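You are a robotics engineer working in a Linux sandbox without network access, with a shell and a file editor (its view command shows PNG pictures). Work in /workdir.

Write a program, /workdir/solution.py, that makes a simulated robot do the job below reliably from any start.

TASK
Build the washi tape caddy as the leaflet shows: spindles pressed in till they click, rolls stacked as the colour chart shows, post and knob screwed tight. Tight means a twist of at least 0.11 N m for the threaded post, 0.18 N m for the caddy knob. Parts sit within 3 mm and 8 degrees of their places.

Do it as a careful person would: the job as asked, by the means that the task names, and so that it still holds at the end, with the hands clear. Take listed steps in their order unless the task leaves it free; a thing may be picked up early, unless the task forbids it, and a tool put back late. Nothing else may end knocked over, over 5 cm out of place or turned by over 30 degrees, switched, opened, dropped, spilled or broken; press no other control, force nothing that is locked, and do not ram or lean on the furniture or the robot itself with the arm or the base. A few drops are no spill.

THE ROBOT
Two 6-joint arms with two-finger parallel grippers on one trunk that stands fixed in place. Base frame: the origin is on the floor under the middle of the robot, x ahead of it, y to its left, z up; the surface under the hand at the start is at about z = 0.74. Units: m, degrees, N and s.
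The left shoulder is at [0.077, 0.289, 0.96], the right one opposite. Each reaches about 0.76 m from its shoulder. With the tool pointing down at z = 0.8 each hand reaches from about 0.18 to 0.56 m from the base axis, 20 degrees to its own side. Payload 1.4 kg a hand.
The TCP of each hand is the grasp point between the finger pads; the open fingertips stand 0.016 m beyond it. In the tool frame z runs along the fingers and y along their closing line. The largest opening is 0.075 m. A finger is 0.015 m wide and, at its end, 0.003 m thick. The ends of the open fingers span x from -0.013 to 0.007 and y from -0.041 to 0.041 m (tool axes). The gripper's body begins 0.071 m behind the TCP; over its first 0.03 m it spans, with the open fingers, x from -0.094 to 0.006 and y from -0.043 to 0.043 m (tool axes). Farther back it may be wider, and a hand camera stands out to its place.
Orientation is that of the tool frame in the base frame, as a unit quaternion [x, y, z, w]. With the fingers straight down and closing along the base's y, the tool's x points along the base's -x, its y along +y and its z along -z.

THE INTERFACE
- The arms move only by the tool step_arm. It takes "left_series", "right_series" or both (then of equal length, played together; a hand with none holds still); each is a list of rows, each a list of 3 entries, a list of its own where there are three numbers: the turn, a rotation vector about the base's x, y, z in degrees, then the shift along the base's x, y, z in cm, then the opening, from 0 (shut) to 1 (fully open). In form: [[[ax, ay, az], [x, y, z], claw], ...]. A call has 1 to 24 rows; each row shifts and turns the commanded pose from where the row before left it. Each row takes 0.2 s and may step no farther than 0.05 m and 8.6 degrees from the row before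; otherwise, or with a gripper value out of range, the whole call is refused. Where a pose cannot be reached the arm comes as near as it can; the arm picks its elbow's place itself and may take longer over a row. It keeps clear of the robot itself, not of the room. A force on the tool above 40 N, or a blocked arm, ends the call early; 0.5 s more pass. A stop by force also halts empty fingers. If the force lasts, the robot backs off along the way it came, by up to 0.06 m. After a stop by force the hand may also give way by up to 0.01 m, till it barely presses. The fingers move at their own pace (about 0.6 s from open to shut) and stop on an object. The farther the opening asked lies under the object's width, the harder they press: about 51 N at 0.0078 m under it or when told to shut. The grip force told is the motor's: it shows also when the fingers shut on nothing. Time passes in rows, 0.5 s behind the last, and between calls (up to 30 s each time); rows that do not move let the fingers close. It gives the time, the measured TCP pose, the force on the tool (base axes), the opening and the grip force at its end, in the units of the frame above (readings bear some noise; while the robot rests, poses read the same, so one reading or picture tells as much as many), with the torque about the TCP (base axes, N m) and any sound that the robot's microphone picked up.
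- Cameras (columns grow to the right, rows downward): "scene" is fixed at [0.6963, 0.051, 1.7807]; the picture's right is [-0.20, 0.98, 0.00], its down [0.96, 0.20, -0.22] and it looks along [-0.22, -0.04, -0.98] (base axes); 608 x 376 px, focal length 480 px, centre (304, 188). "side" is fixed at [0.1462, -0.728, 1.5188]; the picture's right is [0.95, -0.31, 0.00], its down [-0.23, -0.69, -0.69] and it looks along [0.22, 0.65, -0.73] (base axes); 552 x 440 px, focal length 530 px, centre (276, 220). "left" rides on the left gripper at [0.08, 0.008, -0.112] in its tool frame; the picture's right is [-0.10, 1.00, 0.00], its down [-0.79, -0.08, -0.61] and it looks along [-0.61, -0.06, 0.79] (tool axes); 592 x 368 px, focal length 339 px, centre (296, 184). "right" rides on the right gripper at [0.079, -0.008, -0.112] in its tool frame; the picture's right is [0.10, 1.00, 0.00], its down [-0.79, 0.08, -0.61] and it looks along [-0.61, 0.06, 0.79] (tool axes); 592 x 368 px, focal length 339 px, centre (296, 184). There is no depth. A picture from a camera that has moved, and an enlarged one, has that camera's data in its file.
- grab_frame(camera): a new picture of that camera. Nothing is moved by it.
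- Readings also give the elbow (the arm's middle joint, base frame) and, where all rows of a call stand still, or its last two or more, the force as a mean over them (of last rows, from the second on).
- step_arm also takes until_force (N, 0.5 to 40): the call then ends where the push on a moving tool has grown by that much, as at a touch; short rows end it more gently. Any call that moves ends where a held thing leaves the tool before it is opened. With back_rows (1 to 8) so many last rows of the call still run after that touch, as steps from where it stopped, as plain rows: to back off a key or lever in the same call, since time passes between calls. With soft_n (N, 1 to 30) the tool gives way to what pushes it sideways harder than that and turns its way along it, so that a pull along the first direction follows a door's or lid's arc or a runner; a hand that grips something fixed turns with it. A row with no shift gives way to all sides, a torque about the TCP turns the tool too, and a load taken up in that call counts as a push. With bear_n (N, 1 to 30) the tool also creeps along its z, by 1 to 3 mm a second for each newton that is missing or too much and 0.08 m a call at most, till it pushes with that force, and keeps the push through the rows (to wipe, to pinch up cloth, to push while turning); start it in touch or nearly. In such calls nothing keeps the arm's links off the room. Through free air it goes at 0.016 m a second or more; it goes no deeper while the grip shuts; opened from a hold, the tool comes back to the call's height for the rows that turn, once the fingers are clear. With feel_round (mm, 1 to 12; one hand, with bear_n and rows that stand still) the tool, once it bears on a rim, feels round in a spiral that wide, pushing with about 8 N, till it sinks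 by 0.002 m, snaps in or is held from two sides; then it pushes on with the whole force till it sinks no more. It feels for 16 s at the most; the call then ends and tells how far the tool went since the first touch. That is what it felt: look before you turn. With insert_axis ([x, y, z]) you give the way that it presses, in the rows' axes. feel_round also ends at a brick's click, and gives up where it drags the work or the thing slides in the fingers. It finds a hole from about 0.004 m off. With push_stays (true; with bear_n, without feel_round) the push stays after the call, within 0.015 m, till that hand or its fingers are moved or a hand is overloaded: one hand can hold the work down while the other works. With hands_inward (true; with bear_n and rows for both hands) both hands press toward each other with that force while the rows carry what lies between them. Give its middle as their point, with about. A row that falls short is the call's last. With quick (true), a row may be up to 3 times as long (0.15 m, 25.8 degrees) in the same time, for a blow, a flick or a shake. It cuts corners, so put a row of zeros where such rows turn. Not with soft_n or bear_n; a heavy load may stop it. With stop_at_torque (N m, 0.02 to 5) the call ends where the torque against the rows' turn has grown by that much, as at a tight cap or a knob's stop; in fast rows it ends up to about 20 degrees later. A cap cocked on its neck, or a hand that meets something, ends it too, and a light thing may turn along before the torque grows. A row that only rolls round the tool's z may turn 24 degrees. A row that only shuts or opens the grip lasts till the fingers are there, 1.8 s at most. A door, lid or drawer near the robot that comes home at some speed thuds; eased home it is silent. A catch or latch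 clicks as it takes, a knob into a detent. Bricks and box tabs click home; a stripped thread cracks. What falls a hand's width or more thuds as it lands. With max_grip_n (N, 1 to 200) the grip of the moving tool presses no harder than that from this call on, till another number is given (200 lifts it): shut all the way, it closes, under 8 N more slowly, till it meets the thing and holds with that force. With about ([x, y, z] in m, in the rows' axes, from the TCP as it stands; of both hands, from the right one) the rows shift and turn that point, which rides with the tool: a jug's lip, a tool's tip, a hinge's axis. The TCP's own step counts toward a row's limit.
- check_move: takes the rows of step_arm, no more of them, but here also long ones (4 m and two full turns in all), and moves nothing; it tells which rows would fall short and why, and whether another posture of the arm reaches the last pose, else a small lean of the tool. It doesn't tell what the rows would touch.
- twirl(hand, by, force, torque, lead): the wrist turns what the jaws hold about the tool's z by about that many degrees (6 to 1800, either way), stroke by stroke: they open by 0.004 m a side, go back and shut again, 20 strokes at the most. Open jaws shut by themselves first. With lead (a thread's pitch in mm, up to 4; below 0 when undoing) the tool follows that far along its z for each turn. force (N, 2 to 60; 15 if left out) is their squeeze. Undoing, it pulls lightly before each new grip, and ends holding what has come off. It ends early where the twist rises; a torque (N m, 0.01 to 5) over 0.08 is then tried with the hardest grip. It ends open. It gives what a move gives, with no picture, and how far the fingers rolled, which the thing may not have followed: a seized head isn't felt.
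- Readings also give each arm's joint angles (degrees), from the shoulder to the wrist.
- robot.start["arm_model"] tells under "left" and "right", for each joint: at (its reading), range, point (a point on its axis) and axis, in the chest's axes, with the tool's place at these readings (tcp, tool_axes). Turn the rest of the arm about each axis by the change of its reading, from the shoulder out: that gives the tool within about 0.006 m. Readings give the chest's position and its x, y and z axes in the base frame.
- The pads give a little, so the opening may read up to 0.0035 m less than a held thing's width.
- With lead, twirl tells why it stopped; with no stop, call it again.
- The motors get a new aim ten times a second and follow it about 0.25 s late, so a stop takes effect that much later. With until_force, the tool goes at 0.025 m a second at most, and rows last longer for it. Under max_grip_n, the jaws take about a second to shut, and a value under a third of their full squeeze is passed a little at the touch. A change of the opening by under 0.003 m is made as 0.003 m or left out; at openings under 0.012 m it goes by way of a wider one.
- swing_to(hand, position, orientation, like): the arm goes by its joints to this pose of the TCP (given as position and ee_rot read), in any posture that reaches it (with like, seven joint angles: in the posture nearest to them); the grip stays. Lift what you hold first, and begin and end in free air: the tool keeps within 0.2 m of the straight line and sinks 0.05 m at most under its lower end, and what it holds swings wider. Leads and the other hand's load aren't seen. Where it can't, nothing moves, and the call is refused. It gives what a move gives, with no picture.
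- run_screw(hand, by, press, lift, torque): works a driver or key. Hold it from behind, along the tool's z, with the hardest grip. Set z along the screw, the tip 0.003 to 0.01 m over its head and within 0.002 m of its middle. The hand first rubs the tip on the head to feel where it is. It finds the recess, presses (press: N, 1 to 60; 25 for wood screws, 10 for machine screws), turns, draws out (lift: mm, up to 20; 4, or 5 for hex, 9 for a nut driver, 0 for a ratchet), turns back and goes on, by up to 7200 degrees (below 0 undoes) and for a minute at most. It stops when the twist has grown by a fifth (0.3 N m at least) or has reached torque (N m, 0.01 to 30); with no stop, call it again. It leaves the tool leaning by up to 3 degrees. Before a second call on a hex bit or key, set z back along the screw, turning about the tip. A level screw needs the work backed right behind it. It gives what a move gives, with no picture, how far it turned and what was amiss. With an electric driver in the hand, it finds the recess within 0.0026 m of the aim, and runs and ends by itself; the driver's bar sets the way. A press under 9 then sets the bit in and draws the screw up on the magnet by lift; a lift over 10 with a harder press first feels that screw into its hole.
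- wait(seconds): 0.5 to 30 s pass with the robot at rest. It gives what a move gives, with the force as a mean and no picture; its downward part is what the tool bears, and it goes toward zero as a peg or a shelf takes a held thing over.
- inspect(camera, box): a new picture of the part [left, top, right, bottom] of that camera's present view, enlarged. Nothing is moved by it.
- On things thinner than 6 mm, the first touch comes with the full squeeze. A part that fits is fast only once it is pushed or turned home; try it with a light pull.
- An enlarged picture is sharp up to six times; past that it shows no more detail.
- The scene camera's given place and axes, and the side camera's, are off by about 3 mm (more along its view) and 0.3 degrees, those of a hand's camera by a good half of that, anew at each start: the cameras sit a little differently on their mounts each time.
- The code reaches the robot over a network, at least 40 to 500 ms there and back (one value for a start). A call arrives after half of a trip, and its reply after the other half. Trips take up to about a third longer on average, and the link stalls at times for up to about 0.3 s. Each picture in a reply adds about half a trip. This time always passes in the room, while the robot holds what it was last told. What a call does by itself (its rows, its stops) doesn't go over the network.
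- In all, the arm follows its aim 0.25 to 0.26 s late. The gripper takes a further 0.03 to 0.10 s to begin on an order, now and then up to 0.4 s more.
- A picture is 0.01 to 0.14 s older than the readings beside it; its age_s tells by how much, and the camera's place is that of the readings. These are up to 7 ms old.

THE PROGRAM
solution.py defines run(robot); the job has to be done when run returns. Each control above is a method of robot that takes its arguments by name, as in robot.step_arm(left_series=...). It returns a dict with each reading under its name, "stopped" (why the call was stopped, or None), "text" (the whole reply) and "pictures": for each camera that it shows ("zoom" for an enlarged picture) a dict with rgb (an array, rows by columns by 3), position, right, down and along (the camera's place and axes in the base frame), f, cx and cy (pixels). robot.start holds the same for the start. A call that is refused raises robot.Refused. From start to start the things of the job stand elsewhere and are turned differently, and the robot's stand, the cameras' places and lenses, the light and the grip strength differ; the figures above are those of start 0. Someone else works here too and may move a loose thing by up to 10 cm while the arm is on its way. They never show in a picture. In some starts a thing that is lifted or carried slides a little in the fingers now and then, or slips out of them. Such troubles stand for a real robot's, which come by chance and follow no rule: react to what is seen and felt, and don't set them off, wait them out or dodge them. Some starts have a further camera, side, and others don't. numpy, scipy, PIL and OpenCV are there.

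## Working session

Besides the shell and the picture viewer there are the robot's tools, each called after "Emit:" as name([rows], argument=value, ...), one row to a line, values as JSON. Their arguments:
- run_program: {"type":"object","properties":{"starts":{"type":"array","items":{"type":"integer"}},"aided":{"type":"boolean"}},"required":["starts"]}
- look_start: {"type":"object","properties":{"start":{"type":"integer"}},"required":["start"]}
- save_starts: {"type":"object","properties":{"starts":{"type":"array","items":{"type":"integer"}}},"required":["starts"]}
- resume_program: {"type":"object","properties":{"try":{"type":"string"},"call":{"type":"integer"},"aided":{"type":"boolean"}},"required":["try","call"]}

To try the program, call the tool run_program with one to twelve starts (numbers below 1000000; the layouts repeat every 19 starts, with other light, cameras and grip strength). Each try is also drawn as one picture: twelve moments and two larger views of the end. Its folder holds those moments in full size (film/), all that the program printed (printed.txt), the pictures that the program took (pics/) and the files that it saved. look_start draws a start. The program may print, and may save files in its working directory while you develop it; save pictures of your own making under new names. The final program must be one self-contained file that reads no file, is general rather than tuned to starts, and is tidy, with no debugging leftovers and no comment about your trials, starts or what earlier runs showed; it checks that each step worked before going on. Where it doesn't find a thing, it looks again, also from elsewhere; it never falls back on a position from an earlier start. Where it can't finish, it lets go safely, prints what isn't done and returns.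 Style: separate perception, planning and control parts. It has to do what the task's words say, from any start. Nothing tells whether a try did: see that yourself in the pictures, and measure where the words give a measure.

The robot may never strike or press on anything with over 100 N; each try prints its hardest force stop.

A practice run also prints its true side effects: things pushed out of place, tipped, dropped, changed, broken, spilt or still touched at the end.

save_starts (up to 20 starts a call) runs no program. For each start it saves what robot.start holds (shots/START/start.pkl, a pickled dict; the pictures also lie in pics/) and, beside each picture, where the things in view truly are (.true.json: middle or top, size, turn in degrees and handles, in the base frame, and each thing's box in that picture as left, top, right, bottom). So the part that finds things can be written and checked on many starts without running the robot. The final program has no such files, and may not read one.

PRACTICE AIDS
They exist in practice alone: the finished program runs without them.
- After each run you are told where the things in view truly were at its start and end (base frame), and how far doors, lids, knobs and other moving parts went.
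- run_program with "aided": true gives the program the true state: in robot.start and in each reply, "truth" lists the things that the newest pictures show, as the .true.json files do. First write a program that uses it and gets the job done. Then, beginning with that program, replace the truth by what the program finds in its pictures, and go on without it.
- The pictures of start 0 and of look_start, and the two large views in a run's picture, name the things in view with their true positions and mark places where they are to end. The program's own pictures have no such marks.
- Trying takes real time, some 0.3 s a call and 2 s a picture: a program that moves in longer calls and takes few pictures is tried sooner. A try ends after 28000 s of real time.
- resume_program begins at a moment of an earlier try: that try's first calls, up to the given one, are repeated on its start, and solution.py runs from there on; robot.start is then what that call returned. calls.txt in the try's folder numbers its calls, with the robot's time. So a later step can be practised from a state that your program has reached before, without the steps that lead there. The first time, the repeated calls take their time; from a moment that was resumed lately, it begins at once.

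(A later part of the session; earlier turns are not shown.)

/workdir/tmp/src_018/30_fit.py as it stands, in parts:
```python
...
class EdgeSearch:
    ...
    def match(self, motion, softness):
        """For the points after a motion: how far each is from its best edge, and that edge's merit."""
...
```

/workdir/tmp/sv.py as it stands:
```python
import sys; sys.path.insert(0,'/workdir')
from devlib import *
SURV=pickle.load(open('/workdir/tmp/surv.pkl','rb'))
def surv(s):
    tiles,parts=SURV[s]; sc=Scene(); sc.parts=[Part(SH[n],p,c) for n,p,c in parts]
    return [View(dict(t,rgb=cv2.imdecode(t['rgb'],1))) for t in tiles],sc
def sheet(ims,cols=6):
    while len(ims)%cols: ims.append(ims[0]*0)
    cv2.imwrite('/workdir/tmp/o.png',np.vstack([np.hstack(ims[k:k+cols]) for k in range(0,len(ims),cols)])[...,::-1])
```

```bash
cd /workdir && sed -n 260,500p src/70_work*
```

```text
        if part.lying and bench.see_reversed(seen, [view], fit.merit, blockers):
            part.pose = seen.pose
            return None
        if fit.support < bench.SEEN or exposure(seen, view.eye, bench.scene.screens(part)) < 0.4:
            bench.phantoms.append(part.at(part.pose))
            raise Mishap(f"the {part.name} is not where it was")
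        if length(fit.pivot - part.middle) > 8 * MM or length(turn_vector(fit.motion[:3, :3])) > 8 * DEG:
            part.pose = seen.pose
            return None
        arm.drift = inverse(fit.motion) @ arm.drift
        arm.move(raised(transfer.pick, 0.7 * lift), raised(transfer.pick, 0.5 * MM), pace=0.015)
        arm.settle(transfer.pick, 1.2 * MM)
        arm.shut(grasps.squeeze)
        note("shut", arm.opening, arm.told("grasp_force"), dif(arm.pose, transfer.pick))
        if not arm.spans(part.shape):
            raise Mishap(f"the fingers did not close on the {part.name}")
        miss = inverse(transfer.pick) @ arm.pose
        arm.held, arm.grip = part, frame(-miss[:3, 3] * [1, 0, 1]) @ inverse(hold)
        return arm

    def fetch(self, step):
        """Takes up the handiest part for a step, in a grasp that suits its seat; by way of the mat if need be."""
        choices = self.bench.loose(step)
        if not choices:
            raise Mishap(f"the {step.name} is not found")
        for _ in range(6):
            part, transfer = self.planner.choose(choices, step)
            arm, choices = self.grasp(part, transfer), [part]
            if arm:
                arm.move(raised(arm.pose, Planner.PICK_LIFT), pace=0.02)
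                if transfer.stop is None:
                    return arm
                self.set_down(arm, [transfer.stop])
        raise Mishap(f"the {step.name} could not be taken up")

    def set_down(self, arm, stops):
        """Lays the held part on the mat, in the first of some poses that the hand can bring it to."""
        part = arm.held
        landing = self.planner.landing(arm.hand, part, arm.grip, list(stops))
        if landing is None:
            raise Mishap(f"the {part.name} can't be laid down")
        down, stop = landing
        self.bench.travel_to(arm, raised(down, 30 * MM))
        arm.move(raised(down, 12 * MM), pace=0.015)
        arm.bear(raised(down, -3 * MM))
        self.let_go(arm, raised(down, Planner.PICK_LIFT), Planner.PICK_MARGIN)
        part.pose, self.handled = stop, None

    def let_go(self, arm, retreat, margin):
        arm.open(GRASPS[arm.held.shape].width + 2 * margin)
        arm.move(retreat, pace=0.02)

    # ---- Bringing a part to its seat

    def present(self, arm, step):
        """Carries the held part to above its seat; gives the pose on the base at which it is to be let go."""
        bench, part = self.bench, arm.held
        if bench.watch(bench.other(arm)) is None:
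            raise Mishap("the base is not where it was")
        limit = Planner.WORST_COST
        for _ in range(3):
            grip = arm.grip
            release, cost = self.planner.release(arm.hand, part, step, grip)
            if cost > limit:
                break
            release, limit = inverse(bench.base.pose) @ release, min(limit, max(cost, Planner.FAIR_COST) + 2)
            bench.travel_to(arm, self.over(step, release, step.lift) @ inverse(grip))
            bench.see_held(arm, whole=True)
            slid = difference(arm.grip, grip)
            if length(slid[:3]) < 5 * DEG and length(slid[3:]) < 7 * MM:
                return release
        raise Mishap(f"the {part.name} sits badly in the hand")

    def over(self, step, release, height):
        """The pose of a part at a height over its seat."""
        return self.bench.base.pose @ raised(release, step.seat[2, 3] + height - release[2, 3])

    def engage(self, arm, step, release):
        """Sets the held part onto its peg or into its hole.

        It is lowered a little way; where it is stopped short it is rubbed round, or lifted, set right by
        what the cameras show, and tried again. After some misses the tries go round the likeliest place.
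        """
        bench, part = self.bench, arm.held
        bench.link.clicked = False
        entries, bias, pecks, home = list(step.entries), np.zeros(3), 0, bench.base.pose[:3, 3]
        for _ in range(self.PECKS + 6):
            aside = 1.1 * step.play * heading(pecks * 137 * DEG) * (pecks > 2 and pecks % 3 > 0)
            above, below = (shifted(self.over(step, release, entries[0] + rise), aside - bias) @ inverse(arm.grip)
                            for rise in (self.PECK_RISE, -self.PECK_DEPTH))
            miss = difference(self.over(step, release, entries[0] + self.PECK_RISE), part.pose)
            corner = raised(arm.pose, miss[5]) if miss[5] > 0 else raised(above, -miss[5])
            if length(miss[3:]) > 9 * step.play or length(miss[3:5]) > 3.5 * step.play:
                note("align", miss / UN)
                arm.move(corner, above, pace=0.012)
                bench.see_held(arm)
                continue
            arm.lead(arm.path(corner, above), 0.01)
            arm.queue()
            arm.bear(below, pace=0.003)
            error, sunk = self.see_entry(arm, step, release, entries[0])
            note("peck", pecks, "before", miss / UN, "after", np.r_[0, 0, 0, error / MM], "aside", aside[:2] / MM, arm.told("wrist_force"))
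            if not sunk:
                bias += 0.5 * np.r_[error[:2] - aside[:2], 0]
                pecks += 1
                if part.shape in (SPINDLE, POST) and length(error[:2]) < 3.5 * MM:
                    self.circle(arm, shifted(below, -error * [1, 1, 0]))
                    error, sunk = self.see_entry(arm, step, release, entries[0])
                    note("circled", error / MM, sunk, arm.told("wrist_force"))
            if sunk:
                entries.pop(0)
                if not entries:
                    step.part = part
                    return
            if pecks == self.PECKS or length(bench.base.pose[:3, 3] - home) > self.DRAG:
                break
        raise Mishap(f"the {part.name} does not go on")

    def see_entry(self, arm, step, release, entry):
        """How far the held part is from an entry, and whether it has sunk past it."""
        self.bench.see_held(arm)
        error = arm.held.pose[:3, 3] - self.over(step, release, entry)[:3, 3]
        return error, error[2] + length(error[:2]) / 2 < -step.bite

    def circle(self, arm, centre):
        """Rubs the held part round on a rim under a light push, so that it slips over it."""
        ring = [shifted(centre, 3 * MM * min(k / 3, 1, (14 - k) / 2) * heading(k * 60 * DEG)) for k in range(1, 15)]
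        arm.bear(*ring, pace=0.0045, push=3)

    # ---- Making it fast

    def slide_home(self, arm, step, release):
        """Lowers a roll or the plate as far as the fingers have room, and lets it go."""
        part = arm.held
        down, up = (self.over(step, release, height) @ inverse(arm.grip)
                    for height in (release[2, 3] - step.seat[2, 3] - 0.5 * MM, step.clear + 12 * MM))
        arm.bear(down, pace=0.01)
        note("slid", dif(arm.pose, down), arm.told("wrist_force"))
        if arm.pose[2, 3] > down[2, 3] + 8 * MM:
            arm.bear(arm.pose)
        self.let_go(arm, up, Planner.PLACE_MARGIN)
        step.fastened = True

    def press_home(self, arm, step, release):
        """Presses a spindle down, harder and harder, till it clicks. One that isn't in its socket is kept in hand."""
        bench, part = self.bench, arm.held
        level = (bench.base.pose @ step.seat)[2, 3]
        home = raised(arm.pose, level - part.pose[2, 3])
        for push in (10, 15, 20, 25, 30):
            if not bench.link.clicked and length(arm.told("wrist_force")) < 31:
                arm.bear(home, push=push, pace=0.012)
                note("press", push, dif(arm.pose, home), arm.told("wrist_force"), arm.told("torque"))
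        arm.bear(home, pace=0.02)
        note("eased", dif(arm.pose, home), arm.told("wrist_force"))
        step.fastened = bench.link.clicked
        if not step.fastened:
            bench.see_held(arm)
            if part.pose[2, 3] - level > step.entries[0] - 2 * MM:
                step.part = None
                raise Mishap(f"the {part.name} has missed its socket")
            step.fastened = part.pose[2, 3] - level < 0.7 * MM
        self.let_go(arm, self.planner.way_out(arm.hand, home, 35 * MM), Planner.PICK_MARGIN)
        if not step.fastened:
            raise Mishap(f"the {part.name} has not clicked")

    def screw_home(self, arm, step, release):
        """Turns the post or the knob stroke by stroke, till the torque stops one stroke and at once the next.

        The base is loose. The hand presses it down so that it doesn't turn along, and each
        stroke draws it back towards where it stood.
        """
        bench, part = self.bench, arm.held
        home, stopped = bench.base.pose[:3, 3], False
        height = part.pose[2, 3] - (bench.base.pose @ step.seat)[2, 3]
        for _ in range(self.STROKES):
            proving = stopped
            poses = self.turn_back(arm, step, height, self.PROVING_SWEEP if proving else self.SWEEP)
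            pull = (home - bench.base.pose[:3, 3]).clip(-3 * MM, 3 * MM) * (not proving)
            turned, stopped = self.turn_on(arm, step, shifted(poses, np.linspace(0, 1, len(poses))[:, None] * pull), proving)
            if stopped and proving and turned < 15 * DEG:
                break
            view = bench.watch(bench.other(arm), [part], 56 * DEG)
            if view is None:
                raise Mishap("the base is not where it was")
            seen = bench.see_seated(part, step, [view])
            height = seen if np.isfinite(seen) else height
        else:
            raise Mishap(f"the {part.name} does not get tight")
        arm.move(self.planner.way_out(arm.hand, arm.pose, 40 * MM), pace=0.02)
        step.fastened = True

    def turn_back(self, arm, step, height, sweep):
        """Takes open fingers back round the part, and gives the poses of the next stroke.

        A hand that still holds the part starts from where it is, so that the thread catches first.
        """
        hold = inverse(arm.grip) if arm.held else self.last_hold[1]
        yaw = bearing(arm.pose[:3, 1]) - bearing(hold[:3, 1])
        step.part.pose = frame(apply(self.bench.base.pose, step.seat[:3, 3]) + Z * height, turn(Z * yaw))
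        angles = self.planner.stroke(arm.hand, step.part, hold, 2 * np.pi if arm.held else sweep)
        if len(angles) < 6:
            raise Mishap(f"there is no room to turn the {step.name}")
        if arm.held:
            angles = np.linspace(0, np.clip(angles[-1], -sweep, 0), 20)
        else:
            arm.lead(arm.path(*step.part.pose @ spins(np.linspace(0, angles[0], 12)) @ hold), ease=0.1)
            arm.finish()
        return step.part.pose @ spins(angles) @ hold

    def turn_on(self, arm, step, poses, slowly):
        """Grips, turns through one stroke and lets go; gives the angle, and whether the torque ended it."""
        grasps, joints, push = GRASPS[step.shape], arm.joints_at(poses), self.STROKE_PUSH
        arm.lead(joints[:1])
        arm.asked = 0.0
        arm.queue()
        arm.lead(joints[:1], 0.015, push)
        arm.finish(max_grip_n=grasps.squeeze)
        if not arm.spans(step.shape):
            raise Mishap(f"the fingers did not close on the {step.name}")
        start = arm.pose
        arm.lead(joints, push=push, ease=0.1, turn_pace=2.5 * DEG if slowly else Arm.TURN_PACE)
        stopped = arm.play(stop_at_torque=self.TORQUES[step.shape])
        turned = wrap(bearing(start[:3, 1]) - bearing(arm.pose[:3, 1]))
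        note("turned", turned / DEG, "of", len(poses) * 4, slowly, dif(arm.pose, poses[int(np.argmin([length(difference(pose, arm.pose)[:3]) for pose in poses]))]), arm.opening, arm.told("wrist_force"), arm.told("torque"))
        if stopped and "torque" not in stopped:
            raise Blocked(f"the {arm.hand} arm was stopped: {stopped}")
        arm.lead(arm.wanted[None], 0.02)
        arm.queue()
        arm.open(grasps.width + 2 * Planner.PICK_MARGIN)
        if arm.pose[2, 3] > poses[0, 2, 3] + 7 * MM:
            raise Mishap(f"the hand has slipped up the {step.name}")
        return turned, bool(stopped)
```

```bash
cd /workdir && cat src/40_survey* && cat src/35_spot* && cat tmp/nt.sh tmp/v1.py build.sh x_3.py
```

```text
class Scene:
    """What is known to stand on the table."""

    def __init__(self):
        self.parts = []

    def all(self, shape):
        return [part for part in self.parts if part.shape is shape]

    def the(self, shape):
        return self.all(shape)[0]

    def screens(self, part):
        """The things that may hide some of a part."""
        return [other for other in self.near(part.middle, 0.15, [part]) if other.shape not in (MAT, CHART)]

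    def near(self, place, radius, but=()):
        return [part for part in self.parts
                if part not in but and length(part.middle - place) < radius + part.shape.extent]

    def floors(self):
        return [part for part in self.parts if part.shape in (MAT, RACK, BASE)]

    def ground(self, points):
        """The height of the surface that a thing would rest on at these points."""
        flat = np.array(points, float).reshape(-1, 3)
        heights = np.full(len(flat), TABLE_HEIGHT)
        for floor in self.floors():
            flat[:, 2] = floor.pose[2, 3] - 2.5 * MM
            heights = np.where(floor.gap(flat) < 0, np.maximum(heights, floor.pose[2, 3]), heights)
        return heights.reshape(np.shape(points)[:-1])

    def settled(self, part):
        """The part as it comes to rest at its place: flat, or tipped over the mat's edge."""
        skin = apply(part.pose, part.shape.skin(3 * MM)) - part.middle

        def height(rotation):
            points = skin @ rotation.T
            return float((self.ground(points + part.middle) - points[:, 2]).max())

        best, lowest = np.eye(3), height(np.eye(3))
        under = self.ground(skin[skin[:, 2] < skin[:, 2].min() + 4 * MM] + part.middle)
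        if np.ptp(under) > 0 and self.all(MAT):
            for axis in np.r_[self.the(MAT).pose[:3, :2].T, -self.the(MAT).pose[:3, :2].T]:
                for tilt in np.arange(2, 29, 2) * DEG:
                    level = height(turn(axis * tilt))
                    if level < lowest - 0.2 * MM:
                        best, lowest = turn(axis * tilt), level
        centre = np.r_[part.middle[:2], lowest]
        return part.at(frame(centre, best) @ frame(-part.middle) @ part.pose)

    def crowded(self, part):
        """Whether the part would be inside a known one."""
        skin = apply(part.pose, part.shape.skin(6 * MM) * 0.75 + part.shape.middle * 0.25)
        return any(other.gap(skin).min() < -1.5 * MM for other in self.near(part.middle, part.shape.extent)
                   if other.shape not in (MAT, CHART, RACK))


def rest_guesses(scene, part, eye):
    """Where along its line of sight a spotted part may rest, and how it would lie there."""
    if isinstance(part.shape, Slab) or part.shape is BASE:
        return [part]
    if part.shape is SPINDLE and part.axis[2] > 0.9:
        holes = [apply(rack.pose, hole) for rack in scene.all(RACK) for hole in RACK_HOLES]
        return [part.at(frame(hole)) for hole in holes if length(hole - part.pose[:3, 3]) < 8 * MM]
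    if part.shape is PLATE:
        return [part]
    guesses = []
    for level in sorted({TABLE_HEIGHT, *(floor.pose[2, 3] for floor in scene.floors())}):
        sight = (part.middle - eye) / (part.middle[2] - eye[2])
        moved = part.at(shifted(part.pose, sight * (level - TopView.LEVEL)))
        for nudge in np.array([(0, 0, 0), (3, 3, 0), (-3, -3, 0), (3, -3, 0), (-3, 3, 0)]) * MM:
            if abs(scene.ground(moved.middle + nudge) - level) < MM:
                rested = scene.settled(moved.at(shifted(moved.pose, nudge)))
                back = part.middle + sight * (rested.middle[2] - part.middle[2]) - rested.middle
                guess = rested.at(shifted(rested.pose, back))
                if all(angle_between(guess.axis, other.axis) > 5 * DEG
                       or abs(guess.middle[2] - other.middle[2]) > 2.5 * MM for other in guesses):
                    guesses.append(guess)
    return guesses


def rest_doubt(part, shift):
    """How far off a resting part may be, if its place is known to within shift (MM)."""
    slope = angle_between(part.axis, Z)
    tipped = min(slope, abs(slope - np.pi / 2), np.pi - slope) > 1.5 * DEG
    tilt, rise = (5, 2) if tipped else (0.3, 0.3)
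    spin = 0.3 if isinstance(part.shape, Turned) and not part.shape.holes and abs(part.axis[2]) > 0.7 else 5
    return spread([tilt, tilt, spin], [shift, shift, rise])


def refit(scene, part, views, doubt, reach, blockers=()):
    """The part moved onto its edges in the views, and the fit that did it."""
    fit = fit_edges([part], views, part.middle, doubt, reach, [*scene.screens(part), *blockers])
    return part.at(fit.motion @ part.pose), fit


def tint(scene, part, points, views, blockers=()):
    """The colour at some points of a part, in logarithms, against the mat's in the same light."""
    ring = part.middle + np.concatenate([(part.shape.extent * share + 12 * MM) * around(np.arange(36) * 10 * DEG)
                                         for share in (1.0, 1.25, 1.5)])
    ring[:, 2] = scene.ground(ring)
    ring = ring[(ring[:, 2] < TopView.LEVEL + MM) & (scene.the(CHART).gap(ring) > 2 * MM)]
    for blocker in (*scene.near(part.middle, 0.2, [part, scene.the(MAT)]), *blockers):
        points, ring = (spots[~blocker.hides(spots, views[0].eye)] for spots in (points, ring))
    tints = []
    for view in views:
        own, ground = points[view.shows(points)], ring[view.shows(ring)]
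        if len(own) > 2 and len(ground) > 5:
            light = np.log(view.colours(ground) + 20) - (ground[:, 2:] < TABLE_HEIGHT + MM) * TABLE_TINT
            tints.extend(np.log(view.colours(own) + 20) - np.median(light, axis=0))
    return np.median(tints, axis=0) if tints else None


TABLE_TINT = np.array([0.02, -0.06, -0.18])
TINTS = {"black": (-0.92, -0.87, -0.78), "brown": (-0.21, -0.44, -0.65), "grey": (-0.11, -0.05, 0.0),
         "white": (0.26, 0.28, 0.30), "red": (0.09, -0.68, -0.66), "orange": (0.22, -0.20, -0.77),
         "yellow": (0.24, 0.18, -0.69), "pink": (0.23, -0.05, 0.12), "purple": (-0.24, -0.52, 0.12),
         "blue": (-0.74, -0.41, 0.12), "teal": (-0.84, 0.03, 0.08), "green": (-0.58, -0.01, -0.49)}


def name_colours(tints, names):
    """Gives each tint a different one of the names; None where none is near enough."""
    misses = np.linalg.norm(np.array(tints)[:, None] - np.array([TINTS[name] for name in names]), axis=2)
    named = [None] * len(tints)
    for row, column in zip(*linear_sum_assignment(np.minimum(misses, 0.8) ** 2)):
        if misses[row, column] < 0.55:
            named[row] = names[column]
    return named


def read_chart(scene, views, blockers=()):
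    """The colours of each stack from the bottom up, or None if the chart can't be read."""
    chart = scene.the(CHART)
    ends = np.array([(x, y, 0) for x in (-4, -2, 0, 2, 4) for y in (-27.2, -26.2, 26.2, 27.2)]) * MM
    cells = [X * x + Y * y for y in CHART_COLUMNS.values() for x in CHART_ROWS]
    for pose in (chart.pose, chart.pose @ frame(rotation=turn(Z * np.pi))):
        tints = [tint(scene, chart, apply(pose, centre + ends), views, blockers) for centre in cells]
        if all(cell is not None for cell in tints):
            names = name_colours(tints, list(TINTS))
            if None not in names:
                return {stack: names[4 * k:4 * k + 4] for k, stack in enumerate(CHART_COLUMNS)}
    return None


def leaflet_behind(mat):
    """The leaflet leans back from a line just behind the mat."""
    back = mat.pose[:3, 0] * np.sign(mat.pose[0, 0])
    rotation = turn(Z * bearing(back)) @ turn(Y * -61 * DEG)
    foot = np.r_[(mat.pose[:3, 3] + back * (MAT.size[0] / 2 + 0.03))[:2], TABLE_HEIGHT]
    return Part(LEAFLET, frame(foot + rotation[:, 0] * LEAFLET.size[0] / 2, rotation))


class Search:
    """Looks through views from one eye for the parts that the scene still lacks."""

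    WORKSPACE = ((0.15, -0.58), (0.82, 0.58))
    # Shape, how many there are, the least merit, and the ways that it lies: (tilt, turns, sweep, rise, patch).
    USUAL = [(MAT, 1, 0.45, [(0, 120, 180, -MAT_HEIGHT, 1.2)]),
             (CHART, 1, 0.55, [(0, 120, 360, 0, 1.2)]),
             (BASE, 1, 0.5, [(0, 12, 120, 0, 0.3)]),
             (RACK, 1, 0.58, [(0, 45, 180, 0, 1.2)]),
             (PLATE, 1, 0.5, [(0, 20, 120, 8 * MM, 0.3)]),
             (ROLL, 12, 0.55, [(0, 1, 360, 0, 0.2)]),
             (SPINDLE, 3, 0.42, [(90, 45, 360, 0, 0.25), (0, 1, 360, 2 * MM, 0.05)]),
             (POST, 1, 0.58, [(0, 1, 360, 0, 0.05)]),
             (KNOB, 1, 0.4, [(0, 1, 360, 0, 0.2)])]
    FALLEN = [(PLATE, 1, 0.5, [(0, 20, 120, 0, 0.3), (0, 20, 120, -MAT_HEIGHT, 0.3)]),
              (ROLL, 12, 0.5, [(90, 18, 180, 0, 0.2)]),
              (POST, 1, 0.5, [(90, 45, 360, 0, 0.25)]),
              (KNOB, 1, 0.42, [(90, 24, 360, 0, 0.2), (180, 1, 360, 0, 0.2)])]

    def __init__(self, scene, views, blockers, region=WORKSPACE, phantoms=()):
        """phantoms are parts that once seemed to be there, and weren't at a closer look."""
        self.scene, self.views, self.blockers, self.region, self.phantoms = scene, views, blockers, region, phantoms
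        self.nearness = float(np.clip(views[0].eye[2] - TABLE_HEIGHT, 0.45, 1.0))
        self.tops = {}

    @classmethod
    def grid(cls, spacing):
        """Spots all over the table."""
        axes = (np.arange(low, high, spacing) for low, high in zip(*cls.WORKSPACE))
        return np.array([(x, y, TopView.LEVEL) for x, y in itertools.product(*axes)])

    @classmethod
    def within_sight(cls, scene, view, gripper, phantoms=()):
        """A search of as much of the table as a hand's camera shows well."""
        grid = cls.grid(0.02)
        shown = grid[view.shows(grid) & (np.linalg.norm(grid - view.eye, axis=1) < 0.52), :2]
        region = (shown.min(0), shown.max(0) + 0.02) if len(shown) else cls.WORKSPACE
        return cls(scene, [view], [ROBOT_BENCH, gripper], region, phantoms)

    @staticmethod
    def lacks(scene, wanted):
        return any(len(scene.all(shape)) < count for shape, count, *_ in wanted)

    def recheck(self, parts):
        """Drops those of some known parts that the views don't bear out, and gives them."""
        doubted = [part for part in parts
                   if refit(self.scene, part, self.views, rest_doubt(part, 3), 4 * MM, self.blockers)[1].support < 0.45]
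        self.scene.parts = [part for part in self.scene.parts if part not in doubted]
        return doubted

    @classmethod
    def restore(cls, scene, parts):
        """Takes back known parts that a search has neither found nor ruled out: they may be hidden."""
        for part in parts:
            most = 1 if part.colour else next(count for shape, count, *_ in cls.USUAL if shape is part.shape)
            if sum(other.name == part.name for other in scene.parts) < most and not scene.crowded(part):
                scene.parts.append(part)

    def top(self, shape):
        coarse = isinstance(shape, Slab)
        if coarse not in self.tops:
            self.tops[coarse] = TopView(self.views, self.region, *((3 * MM, 0.42) if coarse else (1.5 * MM, 0.11)))
            self.tops[coarse].erase([part for part in self.scene.parts if not (coarse and part.shape is MAT)])
        self.tops[coarse].blank(self.blockers + [leaflet_behind(mat) for mat in self.scene.all(MAT)])
        return self.tops[coarse]

    def run(self, wanted):
        for shape, count, least, ways in wanted:
            lacking = count - len(self.scene.all(shape))
            if lacking > 0 and (shape is MAT or self.scene.all(MAT)):
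                found = [pair for way in ways for pair in self.spot(shape, way, lacking)]
                self.take(shape, [part for merit, part in sorted(found, key=lambda pair: -pair[0]) if merit > least], lacking)

    def take(self, shape, candidates, lacking):
        taken = []
        for part in candidates:
            ruled_out = any(other.shape is shape and length(other.middle - part.middle) < 10 * MM for other in self.phantoms)
            if len(taken) < lacking and not ruled_out and not self.scene.crowded(part):
                taken.append(part)
                self.scene.parts.append(part)
        if shape is ROLL and taken:
            self.name_rolls(taken)
        for top in self.tops.values():
            top.erase([part for part in taken if part.shape is not MAT])

    def name_rolls(self, rolls):
        tints = {roll: tint(self.scene, roll, roll.face, self.views, self.blockers) for roll in rolls}
        tints = {roll: value for roll, value in tints.items() if value is not None}
        free = [name for name in TINTS if all(roll.colour != name for roll in self.scene.all(ROLL))]
        for roll, name in zip(tints, name_colours(list(tints.values()), free) if tints else ()):
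            roll.colour = name
        self.scene.parts = [part for part in self.scene.parts if part.shape is not ROLL or part.colour]

    def spot(self, shape, way, lacking):
        """The places where a shape is seen to lie in one way, as (merit, part)."""
        top, tried, found = self.top(shape), [], []
        likeness = top.paleness(self.scene.the(MAT)) if shape in (SPINDLE, KNOB) else None
        parts = [Part(shape, pose) for pose in resting_poses(shape, *way[:4])]
        for score, part in top.matches(parts, way[4] * self.nearness, likeness):
            if len(tried) == 3 + lacking + 2 * (shape is SPINDLE) * lacking:
                break
            if all(length(part.middle - other.middle) > 15 * MM or part.axis @ other.axis < 0.7 for other in tried):
                guesses = [guess for guess in rest_guesses(self.scene, part, top.eye) if self.plausible(guess)]
                if guesses:
                    tried.append(part)
                    part, fit = self.best_fit(guesses, 2 * top.cell)
                    if part.lying:
                        part, fit = self.best_fit([part, *part.lookalikes], 2 * top.cell)
                    found.append(((fit.support + score) / 2, part))
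        return found

    def plausible(self, part):
        """Whether there is room for a part, and enough of it shows from behind the known ones to judge by."""
        return not self.scene.crowded(part) and (
            isinstance(part.shape, Slab) or exposure(part, self.views[0].eye, self.scene.screens(part)) > 0.55)

    def best_fit(self, guesses, reach):
        return max((refit(self.scene, guess, self.views, rest_doubt(guess, 3), reach, self.blockers) for guess in guesses),
                   key=lambda pair: pair[1].support)


class TopView:
    """Views from one eye laid out on the level of the mat, where a part looks alike wherever it is."""

    LEVEL = TABLE_HEIGHT + MAT_HEIGHT

    def __init__(self, views, region, cell, border):
        self.eye, self.onto_level, self.cell = views[0].eye, views[0].onto_level, cell
        self.low, self.high = np.array(region)
        self.origin = self.low - border
        axes = [np.arange(start, end, cell) for start, end in zip(self.origin, self.high + border)]
        grid = np.stack(np.meshgrid(*axes, [self.LEVEL], indexing="ij"), -1)[:, :, 0].astype(np.float32)
        self.grid, self.hues = grid, np.zeros(grid.shape[:2] + (2,), np.float32)
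        self.field, self.shown = np.zeros(grid.shape[:2], np.complex64), np.zeros(grid.shape[:2], bool)
        for view in views:
            shown = view.shows(grid, 0)
            if shown.any():
                cut = tuple(slice(index.min(), index.max() + 1) for index in np.nonzero(shown))
                scale = view.focal / np.median(view.local(grid[shown])[:, 2])
                tones = view.tones(view.project(grid[cut]), max(0.5 * cell * scale, 0.6))
                tones = cv2.GaussianBlur(tones, (0, 0), 0.8)
                self.field[shown], self.shown[shown] = edge_field(tones, 0.04)[shown[cut]], True
                self.hues[shown] = -np.diff(tones[shown[cut]]) / view.HUE_STRESS

    def blank(self, blockers):
        """Leaves out what lies behind these things."""
        coarse = self.grid[::4, ::4].reshape(-1, 3).astype(float)
        hidden = np.any([blocker.hides(coarse, self.eye) for blocker in blockers], axis=0)
        hidden = cv2.resize(hidden.reshape(self.grid[::4, ::4].shape[:2]).astype(np.uint8), None, fx=4, fy=4)
        self.shown &= hidden[:self.shown.shape[0], :self.shown.shape[1]] == 0
        self.field *= self.shown

    def paleness(self, mat):
        """How much each cell has the hue of pale wood, judged against the hue of the mat."""
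        coarse = (slice(None, None, 4),) * 2
        on_mat = self.shown[coarse] & (mat.gap(self.grid[coarse].reshape(-1, 3)) < MM).reshape(self.shown[coarse].shape)
        neutral = np.median(self.hues[coarse][on_mat if on_mat.sum() > 50 else self.shown[coarse]], axis=0)
        misses = (self.hues - neutral - np.float32([0.10, 0.19])) / np.float32([0.07, 0.15])
        return 1 / (1 + (misses ** 2).sum(2) ** 2)

    def erase(self, parts):
        """Blanks the edges of known parts, so that they are not taken for others."""
        known = np.zeros(self.field.shape, np.uint8)
        for part in parts:
            rows = visible_edges([part], self.eye)
            for stretch in np.linspace(-0.5, 0.5, 5) * part.shape.spacing:
                cells = self.cells(rows[:, :3] + stretch * rows[:, 3:6])
                known[tuple(cells[((cells >= 0) & (cells < known.shape)).all(1)].T)] = 1
        self.field[cv2.dilate(known, np.ones((3, 3), np.uint8)) > 0] = 0

    def cells(self, points):
        return np.round((self.onto_level(points, self.LEVEL)[:, :2] - self.origin) / self.cell).astype(int)

    def matches(self, parts, patch, likeness=None):
        """The likeliest places for parts that are posed over the origin, as (score, part), best first.

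        likeness tells how well each cell's colour suits the parts.
        """
        found = []
        counts = np.maximum(np.round((self.high - self.low) / patch), 1).astype(int)
        size = (self.high - self.low) / counts
        reach = np.ceil(size / self.cell / 2).astype(int) + 1
        for index in np.ndindex(*counts):
            centre = np.round((self.low + size * (np.array(index) + 0.5) - self.origin) / self.cell).astype(int)
            if self.shown[tuple(slice(c - r, c + r) for c, r in zip(centre, reach))].any():
                place = np.r_[self.origin + centre * self.cell, self.LEVEL]
                for part in parts:
                    shift = self.onto_level(place, part.middle[2]) - part.middle
                    found += self.peaks(part.at(shifted(part.pose, shift)), place, reach, likeness)
        return sorted(found, key=lambda match: -match[0])

    def swept(self, layer, points, weights, reach):
        """The weighted sum of a layer under the points, for every shift of them within reach."""
        total = np.zeros(2 * reach + 1, layer.dtype)
        for (row, column), weight in zip(self.cells(points) - reach, weights.astype(layer.dtype)):
            window = layer[row:row + total.shape[0], column:column + total.shape[1]]
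            if window.shape == total.shape:
                total += weight * window
        return total.real / len(points)

    def peaks(self, part, place, reach, likeness):
        rows = thinned(visible_edges([part], self.eye), 90)
        along = unit(self.onto_level(rows[:, :3] + 1e-4 * rows[:, 3:6], self.LEVEL)
                     - self.onto_level(rows[:, :3], self.LEVEL))
        weights = -(along[:, 0] - 1j * along[:, 1]) ** 2
        spots = self.onto_level(rows[:, :3], self.LEVEL)[:, :2]
        spots -= spots.mean(0)
        one_side = spots @ np.linalg.svd(spots, full_matrices=False)[2][1] > 0
        halves = [self.swept(self.field, rows[side, :3], weights[side], reach) for side in (one_side, ~one_side)]
        scores = (halves[0] + halves[1] + 2 * np.minimum(*halves)) / 4
        if likeness is not None:
            face = thinned(part.face, 23)
            scores *= self.swept(likeness, face, np.ones(len(face)), reach)
        tops = np.argwhere((scores == cv2.dilate(scores, np.ones((9, 9)))) & (scores > 0.1))
        found = []
        for top in sorted(tops, key=lambda top: -scores[tuple(top)])[:6]:
            middle = self.onto_level(place + np.r_[(top - reach) * self.cell, 0], part.middle[2])
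            found.append((scores[tuple(top)], part.at(shifted(part.pose, middle - part.middle))))
        return found


def resting_poses(shape, tilt, turns=1, sweep=360, rise=0.0):
    """A shape's poses at a tilt (degrees), on the mat's level, with its middle over the origin."""
    poses = []
    for angle in np.arange(turns) * sweep / turns:
        rotation = turn(Z * angle * DEG) @ turn(Y * tilt * DEG)
        middle, lowest = rotation @ shape.middle, (shape.skin(3 * MM) @ rotation[2]).min()
        poses.append(frame([-middle[0], -middle[1], TopView.LEVEL + rise - lowest], rotation))
    return poses


#!/bin/bash
# nt.sh run from to [pattern to exclude]
sed 's/ sd=\[[^]]*\]//' /workdir/runs/$1/notes.txt | awk -v a=$2 -v b=$3 '{ if (match($0,/\[[0-9]+\]/)) { n=substr($0,RSTART+1,RLENGTH-2)+0; if (n>=a && n<=b) print } }' | grep -v "${4:-anchor}" | grep -v "None \[.head pan, tilt: [^h]*\]$" | grep -v "None \[.head pan.*stops so far[^h]*hardest[^h]*$" | cut -c1-${5:-200}
from sv import *
np.set_printoptions(precision=2,suppress=True,linewidth=200)
def planner(s):
    V,sc=surv(s); cal={h:Calibration(Linkage([.06,y,.96]),frame([.08,0,-.112],np.array([[0,1,0],[-.79,0,-.61],[-.61,0,.79]]).T)) for h,y in (('left',.3),('right',-.3))}
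    P=Planner(sc,cal); P.take_stock(); return P,sc
if __name__=='__main__':
  chart={'back':['black','brown','grey','white'],'left':['red','orange','yellow','pink'],'right':['purple','blue','teal','green']}
  for s in (9,28,32,37,34):
    P,sc=planner(s); steps=leaflet_steps(chart)
    for p in sc.parts:
        if p.middle[0]<.215 and p.shape in GRASPS:
            step=next(t for t in steps if t.shape is p.shape and t.colour==p.colour)
            _,T=P.choose([p],step); eye=(raised(T.pick,.045)@Linkage.CAMERA)[:3]
            print(s,p.name,p.middle*100,T.hand,round(T.cost,1),T.stop is not None,'lean',round(angle_between(T.pick[:3,2],-Z)/DEG),'eye',eye*100,'exp bench',round(exposure(p,eye,[ROBOT_BENCH]),2),'grip',round(exposure(p,eye,[Gripper(raised(T.pick,.045),.052)]),2))
#!/bin/bash
# ./build.sh            final program (log lines stripped)
# ./build.sh x_3.py     program with the development harness
cd /workdir
if [ $# -gt 0 ]; then cat src/[0-9]*.py x_dev.py "$@" > solution.py
else cat src/[0-9]*.py | grep -Ev '^\s*(note|ckpt)\(' > solution.py; fi
class Finished(BaseException): pass
_recover = Job.recover
def recover(J, step):
    if LOG.getvalue().count('MISHAP') > 11: raise Finished
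    import sys; _recover(J, step)
Job.recover = recover
_note = note
def note(*words):
    if words[0] == 'MISHAP' and not isinstance(words[1], Mishap): words += ('EXCEPTION', traceback.format_exc()[-700:])
    _note(*words)
def experiment(robot):
    try: _run(robot)
    except Finished: print('aborted')
    finally: print('t', robot.log[-1][2].get('time'), 'exceptions', LOG.getvalue().count('EXCEPTION'))
```

```bash
cd /workdir && grep -n -i -E "leant|pop|MISHAP|STOP|thud|crack" runs/018_*/notes.txt | grep -v "torque" | cut -c1-230 | head -70
```

```text
runs/018_start35/notes.txt:204:[268] MISHAP the grey roll is not where it was
runs/018_start38/notes.txt:202:[263] MISHAP the spindle is not seen in the hand
runs/018_start38/notes.txt:204:   [264] stopped in row 4 (left hand): the force on the tool passed its limit at 40 N (the readings are from after the stop); the commanded pose is now the measured one ['stops so far: 1, the hardest
runs/018_start38/notes.txt:205:   [265] stopped in row 2 (left hand): the force on the tool passed its limit at 40 N (the readings are from after the stop); the commanded pose is now the measured one ['stops so far: 2, the hardest
runs/018_start38/notes.txt:207:   [266] None ['stops so far: 2, the hardest at 40 N']
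runs/018_start38/notes.txt:208:   [267] None ['stops so far: 2, the hardest at 40 N']
runs/018_start38/notes.txt:209:   [268] None ['stops so far: 2, the hardest at 40 N']
runs/018_start38/notes.txt:210:   [269] None ['stops so far: 2, the hardest at 40 N']
runs/018_start38/notes.txt:211:   [270] None ['stops so far: 2, the hardest at 40 N']
runs/018_start38/notes.txt:212:   [271] None ['stops so far: 2, the hardest at 40 N']
runs/018_start38/notes.txt:213:   [272] None ['stops so far: 2, the hardest at 40 N']
runs/018_start38/notes.txt:214:   [273] None ['stops so far: 2, the hardest at 40 N']
runs/018_start38/notes.txt:215:   [274] None ['stops so far: 2, the hardest at 40 N']
runs/018_start38/notes.txt:218:   [285] None ['stops so far: 2, the hardest at 40 N']
runs/018_start38/notes.txt:219:   [286] None ['stops so far: 2, the hardest at 40 N']
runs/018_start38/notes.txt:220:   [287] None ['stops so far: 2, the hardest at 40 N']
runs/018_start38/notes.txt:221:   [288] None ['stops so far: 2, the hardest at 40 N']
runs/018_start38/notes.txt:224:   [290] None ['stops so far: 2, the hardest at 40 N']
runs/018_start38/notes.txt:225:   [291] None ['stops so far: 2, the hardest at 40 N']
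runs/018_start38/notes.txt:226:   [292] None ['stops so far: 2, the hardest at 40 N']
runs/018_start38/notes.txt:228:   [293] None ['stops so far: 2, the hardest at 40 N']
runs/018_start38/notes.txt:231:   [295] None ['stops so far: 2, the hardest at 40 N']
runs/018_start38/notes.txt:237:   [298] None ['stops so far: 2, the hardest at 40 N']
runs/018_start38/notes.txt:241:   [301] None ['stops so far: 2, the hardest at 40 N']
runs/018_start38/notes.txt:246:   [304] None ['stops so far: 2, the hardest at 40 N']
runs/018_start38/notes.txt:248:   [305] None ['heard: snap', 'stops so far: 2, the hardest at 40 N']
runs/018_start38/notes.txt:250:   [306] None ['stops so far: 2, the hardest at 40 N']
runs/018_start38/notes.txt:252:   [307] None ['stops so far: 2, the hardest at 40 N']
runs/018_start38/notes.txt:253:   [308] None ['stops so far: 2, the hardest at 40 N']
runs/018_start38/notes.txt:259:   [311] None ['stops so far: 2, the hardest at 40 N']
runs/018_start38/notes.txt:262:   [313] None ['stops so far: 2, the hardest at 40 N']
runs/018_start38/notes.txt:263:   [314] None ['stops so far: 2, the hardest at 40 N']
runs/018_start38/notes.txt:264:   [315] None ['stops so far: 2, the hardest at 40 N']
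runs/018_start38/notes.txt:266:   [316] None ['stops so far: 2, the hardest at 40 N']
runs/018_start38/notes.txt:268:   [317] None ['stops so far: 2, the hardest at 40 N']
runs/018_start38/notes.txt:269:   [318] None ['stops so far: 2, the hardest at 40 N']
runs/018_start38/notes.txt:270:   [319] None ['stops so far: 2, the hardest at 40 N']
runs/018_start38/notes.txt:271:   [320] None ['stops so far: 2, the hardest at 40 N']
runs/018_start38/notes.txt:272:   [321] None ['stops so far: 2, the hardest at 40 N']
runs/018_start38/notes.txt:273:   [322] None ['stops so far: 2, the hardest at 40 N']
runs/018_start38/notes.txt:274:   [323] None ['stops so far: 2, the hardest at 40 N']
runs/018_start38/notes.txt:277:   [325] None ['stops so far: 2, the hardest at 40 N']
runs/018_start38/notes.txt:280:   [327] None ['stops so far: 2, the hardest at 40 N']
runs/018_start38/notes.txt:281:   [328] None ['stops so far: 2, the hardest at 40 N']
runs/018_start38/notes.txt:282:   [329] None ['stops so far: 2, the hardest at 40 N']
runs/018_start38/notes.txt:284:   [330] None ['stops so far: 2, the hardest at 40 N']
runs/018_start38/notes.txt:287:   [332] None ['stops so far: 2, the hardest at 40 N']
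runs/018_start38/notes.txt:288:   [333] None ['stops so far: 2, the hardest at 40 N']
runs/018_start38/notes.txt:294:   [336] None ['stops so far: 2, the hardest at 40 N']
runs/018_start38/notes.txt:298:   [339] None ['stops so far: 2, the hardest at 40 N']
runs/018_start38/notes.txt:303:   [342] None ['stops so far: 2, the hardest at 40 N']
runs/018_start38/notes.txt:305:   [343] None ['heard: snap', 'stops so far: 2, the hardest at 40 N']
runs/018_start38/notes.txt:307:   [344] None ['stops so far: 2, the hardest at 40 N']
runs/018_start38/notes.txt:309:   [345] None ['stops so far: 2, the hardest at 40 N']
runs/018_start38/notes.txt:310:   [346] None ['stops so far: 2, the hardest at 40 N']
runs/018_start38/notes.txt:316:   [349] None ['stops so far: 2, the hardest at 40 N']
runs/018_start38/notes.txt:317:   [350] None ['stops so far: 2, the hardest at 40 N']
runs/018_start38/notes.txt:318:   [351] None ['stops so far: 2, the hardest at 40 N']
runs/018_start38/notes.txt:320:   [353] None ['stops so far: 2, the hardest at 40 N']
runs/018_start38/notes.txt:321:   [354] None ['stops so far: 2, the hardest at 40 N']
runs/018_start38/notes.txt:322:   [355] None ['stops so far: 2, the hardest at 40 N']
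runs/018_start38/notes.txt:324:   [356] None ['stops so far: 2, the hardest at 40 N']
runs/018_start38/notes.txt:327:   [358] None ['stops so far: 2, the hardest at 40 N']
runs/018_start38/notes.txt:331:   [361] None ['stops so far: 2, the hardest at 40 N']
runs/018_start38/notes.txt:336:   [364] None ['stops so far: 2, the hardest at 40 N']
runs/018_start38/notes.txt:338:   [365] None ['stops so far: 2, the hardest at 40 N']
runs/018_start38/notes.txt:339:   [366] None ['stops so far: 2, the hardest at 40 N']
runs/018_start38/notes.txt:345:   [369] None ['stops so far: 2, the hardest at 40 N']
runs/018_start38/notes.txt:346:   [370] None ['stops so far: 2, the hardest at 40 N']
runs/018_start38/notes.txt:348:   [372] None ['stops so far: 2, the hardest at 40 N']
```

```bash
cd /workdir && cat > tmp/ev.sh <<'E'
#!/bin/bash
# ev.sh NNN : mishaps, force stops, leaning, odd sounds
for d in /workdir/runs/$1_*; do
  echo "== $(basename $d)"
  grep -E "MISHAP|leant|lean[st] on|heard: [^s]|heard: s[^n]|passed its limit|left the tool|blocked|EXCEPTION" $d/notes.txt | sed -E "s/'stops so far[^']*'(, )?//; s/\(the readings are from after the stop\); the commanded pose is now the measured one//; s/'head pan[^']*'(, )?//" | cut -c1-${2:-170}
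done
E
chmod +x tmp/ev.sh; tmp/ev.sh 018; cat x_dev.py
```

```text
== 018_start31
== 018_start35
[268] MISHAP the grey roll is not where it was
== 018_start38
[263] MISHAP the spindle is not seen in the hand
   [264] stopped in row 4 (left hand): the force on the tool passed its limit at 40 N  ['stopped in row 4 (left hand): the force on the tool passed its limit at 40 N (the
   [265] stopped in row 2 (left hand): the force on the tool passed its limit at 40 N  ['stopped in row 2 (left hand): the force on the tool passed its limit at 40 N (the
== 018_start40
[167] MISHAP the spindle is not where it was
[268] MISHAP the spindle sits badly in the hand
   [346] None ['heard: pop']
   [819] None ['heard: pop']
   [824] None ['heard: pop, snap']
== 018_start43
[451] MISHAP the base is not where it was
   [588] None ['heard: pop']
[590] MISHAP the plate does not go on
== 018_start45
[413] MISHAP the blue roll is not where it was
   [501] None ['heard: pop']
== 018_start46
   [180] stopped in row 1 (left hand): the force on the tool passed its limit at 40 N  ['stopped in row 1 (left hand): the force on the tool passed its limit at 40 N (the
[246] MISHAP the black roll is not where it was
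== 018_start47
[325] MISHAP no hand can get at the red roll
[436] MISHAP the right hand has met something
== 018_start51
[252] MISHAP the spindle does not go on
   [510] stopped in row 1 (right hand): the force on the tool passed its limit at 40 N  ['stopped in row 1 (right hand): the force on the tool passed its limit at 40 N (t
[510] MISHAP the right arm was stopped: stopped in row 1 (right hand): the force on the tool passed its limit at 40 N 
== 018_start52
== 018_start53
== 018_start56
   [504] None ['the right forearm leant on something, up to 15 N', 'heard: pop']
   [506] stopped in row 4 (right hand): the arm was blocked (forearm on something outside); the commanded pose is now the measured one ['the right forearm leant on someth
   [507] None ['the right forearm leant on something, up to 18 N', 'heard: pop', 'hardest press of base, trunk or arm so far: 45 N', ]
[507] MISHAP the right arm was stopped: stopped in row 4 (right hand): the arm was blocked (forearm on something outside); the commanded pose is now the measured one
   [508] None ['the right forearm leant on something, up to 9 N', 'hardest press of base, trunk or arm so far: 45 N', ]
[513] MISHAP the base is not found
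[515] MISHAP the base is not found
[517] MISHAP the base is not found
[519] MISHAP the base is not found
[521] MISHAP the base is not found
[523] MISHAP the base is not found
[525] MISHAP the base is not found
[527] MISHAP the base is not found
# ---------------- dev harness
import pickle, io, traceback, time, os, sys
np.set_printoptions(precision=2, suppress=True, linewidth=200)
SHAPES = {s.name: s for s in (MAT, CHART, BASE, RACK, PLATE, ROLL, POST, SPINDLE, KNOB, BENCH, LEAFLET)}
class Rec:
    def __init__(s, robot, first=0):
        s.robot, s.start, s.Refused, s.log, s.n = robot, robot.start, robot.Refused, [('start', {}, s.pack(robot.start))], first
    def pack(s, r):
        r = dict(r); r['pictures'] = {k: dict(p, rgb=cv2.imencode('.png', np.ascontiguousarray(p['rgb']), [cv2.IMWRITE_PNG_COMPRESSION, 1])[1]) for k, p in (r.get('pictures') or {}).items()}; return r
    def __getattr__(s, name):
        def f(**a):
            s.n += 1; r = getattr(s.robot, name)(**a); s.log.append((name, a, s.pack(r)))
            extra = [l for l in r['text'].split('\n') if not l.startswith(('time', 'left_', 'right_', 'chest', 'left joints', 'right joints'))]
            if name not in ('grab_frame', 'inspect') and (extra or r['stopped']): LOG.write(f'   [{s.n}] {r["stopped"]} {extra}\n')
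            return r
        return f
LOG = io.StringIO(); REC = None
def fmt(w):
    if isinstance(w, Fit): return f'sup={w.support:.2f}/{w.seen} d={dif(w.motion @ frame(apply(inverse(w.motion), w.pivot)), frame(apply(inverse(w.motion), w.pivot)))} sd={np.sqrt(np.diag(w.covariance)) / UN}'
    if isinstance(w, float): return f'{w:.4g}'
    return str(w)
UN = np.r_[[DEG] * 3, [MM] * 3]
def dif(a, b): return difference(a, b) / UN
def note(*words): LOG.write(f'[{REC.n if REC else 0}] ' + ' '.join(map(fmt, words)) + '\n')
class Pk(pickle.Pickler):
    def persistent_id(s, o):
        if isinstance(o, Rec): return 'robot'
        if isinstance(o, Shape) and SHAPES.get(o.name) is o: return o.name
    def reducer_override(s, o):
        if isinstance(o, type) and globals().get(o.__name__) is o and o.__module__ == Pk.__module__: return eval, (f'__import__("builtins").DEVG["{o.__name__}"]',)
        return NotImplemented
class Un(pickle.Unpickler):
    def persistent_load(s, i): return REC if i == 'robot' else SHAPES[i]
import builtins; builtins.DEVG = globals()
def ckpt(obj, name):
    if getattr(REC.robot, 'replay', False) is not True:
        Pk(open(f'ck_{name}.pkl', 'wb')).dump((REC.n, obj))
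    note('CKPT', name, 'cpu', time.process_time())
def load(path):
    REC.n, obj = Un(open(path, 'rb')).load(); return obj
_run = run
def run(robot):
    global REC
    REC = Rec(robot)
    try: experiment(REC)
    except Exception: print(traceback.format_exc()[-900:])
    finally:
        if getattr(robot, 'replay', False) is not True:
            pickle.dump(REC.log, open('record.pkl', 'wb')); open('notes.txt', 'w').write(LOG.getvalue())
        print('calls', REC.n, 'cpu', round(time.process_time()))
```

```bash
cd /workdir && cat > tmp/nt.sh <<'E'
#!/bin/bash
# nt.sh run from to [pattern to exclude] [width]
sed -E "s/ sd=\[[^]]*\]//; s/'stops so far[^']*'(, )?//; s/'head pan[^']*'(, )?//; s/'hardest press[^']*'(, )?//" /workdir/runs/$1/notes.txt | grep -v "None \[\]" | awk -v a=$2 -v b=$3 '{ if (match($0,/\[[0-9]+\]/)) { n=substr($0,RSTART+1,RLENGTH-2)+0; if (n>=a && n<=b) print } }' | grep -v "${4:-anchor}" | sed -E 's/ +/ /g' | cut -c1-${5:-170}
E
tmp/nt.sh 018_start40 325 352 "anchor\|follow"; echo; tmp/nt.sh 018_start40 790 830 "anchor\|follow"; echo; tmp/nt.sh 018_start45 485 506 "anchor\|follow"
```

```text
[325] set down black roll [0.56 0.08 0.75] 0.9412 0 0
[333] pick black roll right 15.92 sup=0.97/151 d=[-0.03 -0.21 0. 4.8 5.04 -0.14]
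[337] shut 0.0392 13.8 [ 0.24 -0.33 -0.11 0.86 0.03 0.23]
[339] place 23.33 lean 55
[342] held sup=0.95/114 d=[-0.28 0.5 -0.03 -0.29 0.04 0.45] wide 8.494 8.498 0.1046
[345] held sup=0.93/86 d=[ 0.19 -0.07 -0.1 0.01 -1.21 -0.14] near 7.202 7.165 0.3965
[345] peck 0 before [ 0.73 -0.61 0.59 5.17 2.91 -21.5 ] after [ 0. 0. 0. 0.53 -0.19 -4.91] aside [0. 0.] [-2.6, -1.6, 0.6]
 [346] None ['heard: pop']
[346] slid [ 0.64 -1.26 0.23 3.72 1.98 7.42] [2.1, 0.5, 1.7]
[350] seated sup=0.91/80 d=[ -0. -0.27 0.11 2.49 -1.08 -33.75] [ 2.52 -1.08 -0.75]
[350] CKPT 5 cpu 101.5
[350] STEP brown roll 742.8
[352] pick brown roll right 6.978 sup=0.96/133 d=[-0.16 -0.1 0. 5.64 1.15 -2.39]

[791] seated sup=0.74/67 d=[ 0.02 0.02 -0. 0.33 0.13 -1.85] [0.32 0.14 2.15]
[794] turned 58.8 of 64 False [ 0.42 0.32 0.84 -1.04 1.85 -1.49] 0.0304 [1.0, -0.6, 10.7] [-0.02, 0.02, 0.14]
[796] seated sup=0.78/69 d=[-0.02 -0.02 -0. 0.35 0.12 -2.02] [0.36 0.11 1.98]
[799] turned 58.79 of 64 False [ 0.35 0.55 0.68 -1.74 1.43 -2.58] 0.0304 [-7.7, -4.8, 10.7] [-0.03, -0.06, 0.09]
[801] seated sup=0.81/67 d=[ 0.04 -0.04 -0. 0.39 0.15 -2.14] [0.4 0.16 1.86]
[804] turned 58.66 of 64 False [ 0.18 0.46 0.78 -1.72 1.23 -2.85] 0.0304 [-6.7, -3.8, 9.4] [-0.04, -0.04, 0.11]
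[806] seated sup=0.76/60 d=[ 0.03 -0.07 -0. 0.33 0.11 -2.27] [0.35 0.12 1.73]
[809] turned 58.62 of 64 False [ 0.2 0.6 0.94 -1.61 1.13 -2.71] 0.0304 [-7.5, -4.8, 9.6] [-0.02, -0.1, 0.13]
[811] seated sup=0.81/67 d=[ 0.01 -0.07 -0. 0.3 0.1 -2.37] [0.32 0.1 1.63]
[814] turned 58.66 of 64 False [ 0.25 1.11 0.91 -1.92 1.11 -3.47] 0.0304 [-5.3, -3.2, 8.7] [-0.07, -0.12, 0.11]
[816] seated sup=0.79/69 d=[-0.03 -0.02 -0. 0.4 0.14 -2.51] [0.41 0.13 1.49]
 [819] None ['heard: pop']
[819] turned 58.84 of 64 False [ 0.17 0.35 0.63 -1.23 1.05 -1.36] 0.0304 [2.8, 1.2, 10.8] [-0.03, 0.03, 0.15]
 [820] None ['heard: snap']
[821] seated sup=0.82/71 d=[-0.02 -0.06 -0. 0.61 0.2 -2.68] [0.63 0.19 1.32]
 [824] None ['heard: pop, snap']
[824] turned 58.43 of 64 False [ 0.25 1.11 0.96 -1.43 0.8 -2.74] 0.0304 [-5.6, -3.7, 10.1] [-0.05, -0.08, 0.14]
[826] seated sup=0.82/64 d=[-0.04 -0.05 -0. 0.45 0.14 -2.94] [0.46 0.13 1.06]
 [829] stopped in row 8 (right hand): the torque grew by the amount asked; the commanded pose is now the measured one ['stopped in row 8 (right hand): the torque grew by 
[829] turned 49.96 of 64 False [-0.33 -0.37 1.63 1.94 0.51 1.69] 0.0304 [2.2, 1.2, 2.2] [0.2, -0.15, -0.04]

[487] pick plate right 1.435 sup=0.71/288 d=[-0.33 -0.43 0.21 2.77 0.66 -1.13]
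[489] shut 0.0314 25.5 [ 0.15 0.2 -0.19 0.41 -0.46 -0.28]
[491] place 1.117 lean 50
[494] held sup=0.75/406 d=[-0.24 -0.28 0.98 0.15 -0.54 1.4 ] near 12.14 11.9 0.5329
[494] align [ 0.78 -0.26 -0.76 1.8 2.66 -17.78]
[497] held sup=0.73/408 d=[-0.09 -0.02 0.2 -0.06 -0.12 -0.02] near 11.69 11.66 0.1017
[500] held sup=0.70/406 d=[ 0.01 0.1 -0. -0.04 -0.01 -0.06] wide 11.01 11.09 0.05555
[500] peck 0 before [ 0.3 0.21 -0.02 -1.72 1.42 -0.9 ] after [ 0. 0. 0. 0.79 -0.48 -6.16] aside [0. 0.] [-2.8, -1.9, 1.3]
 [501] None ['heard: pop']
[503] held sup=0.74/386 d=[-0.04 -0.04 0.12 -0.03 -0.01 -0.05] near 11.59 11.55 0.04174
[503] peck 0 before [-0.07 -0.27 0.45 -0.79 0.48 1.66] after [ 0. 0. 0. 0.33 0.26 -6.19] aside [0. 0.] [0.6, 0.4, 0.6]
 [504] None ['heard: snap']
[504] slid [ 0.21 0.21 -0.17 0.29 -0.15 0.82] [-1.6, -1.2, 3.1]
```

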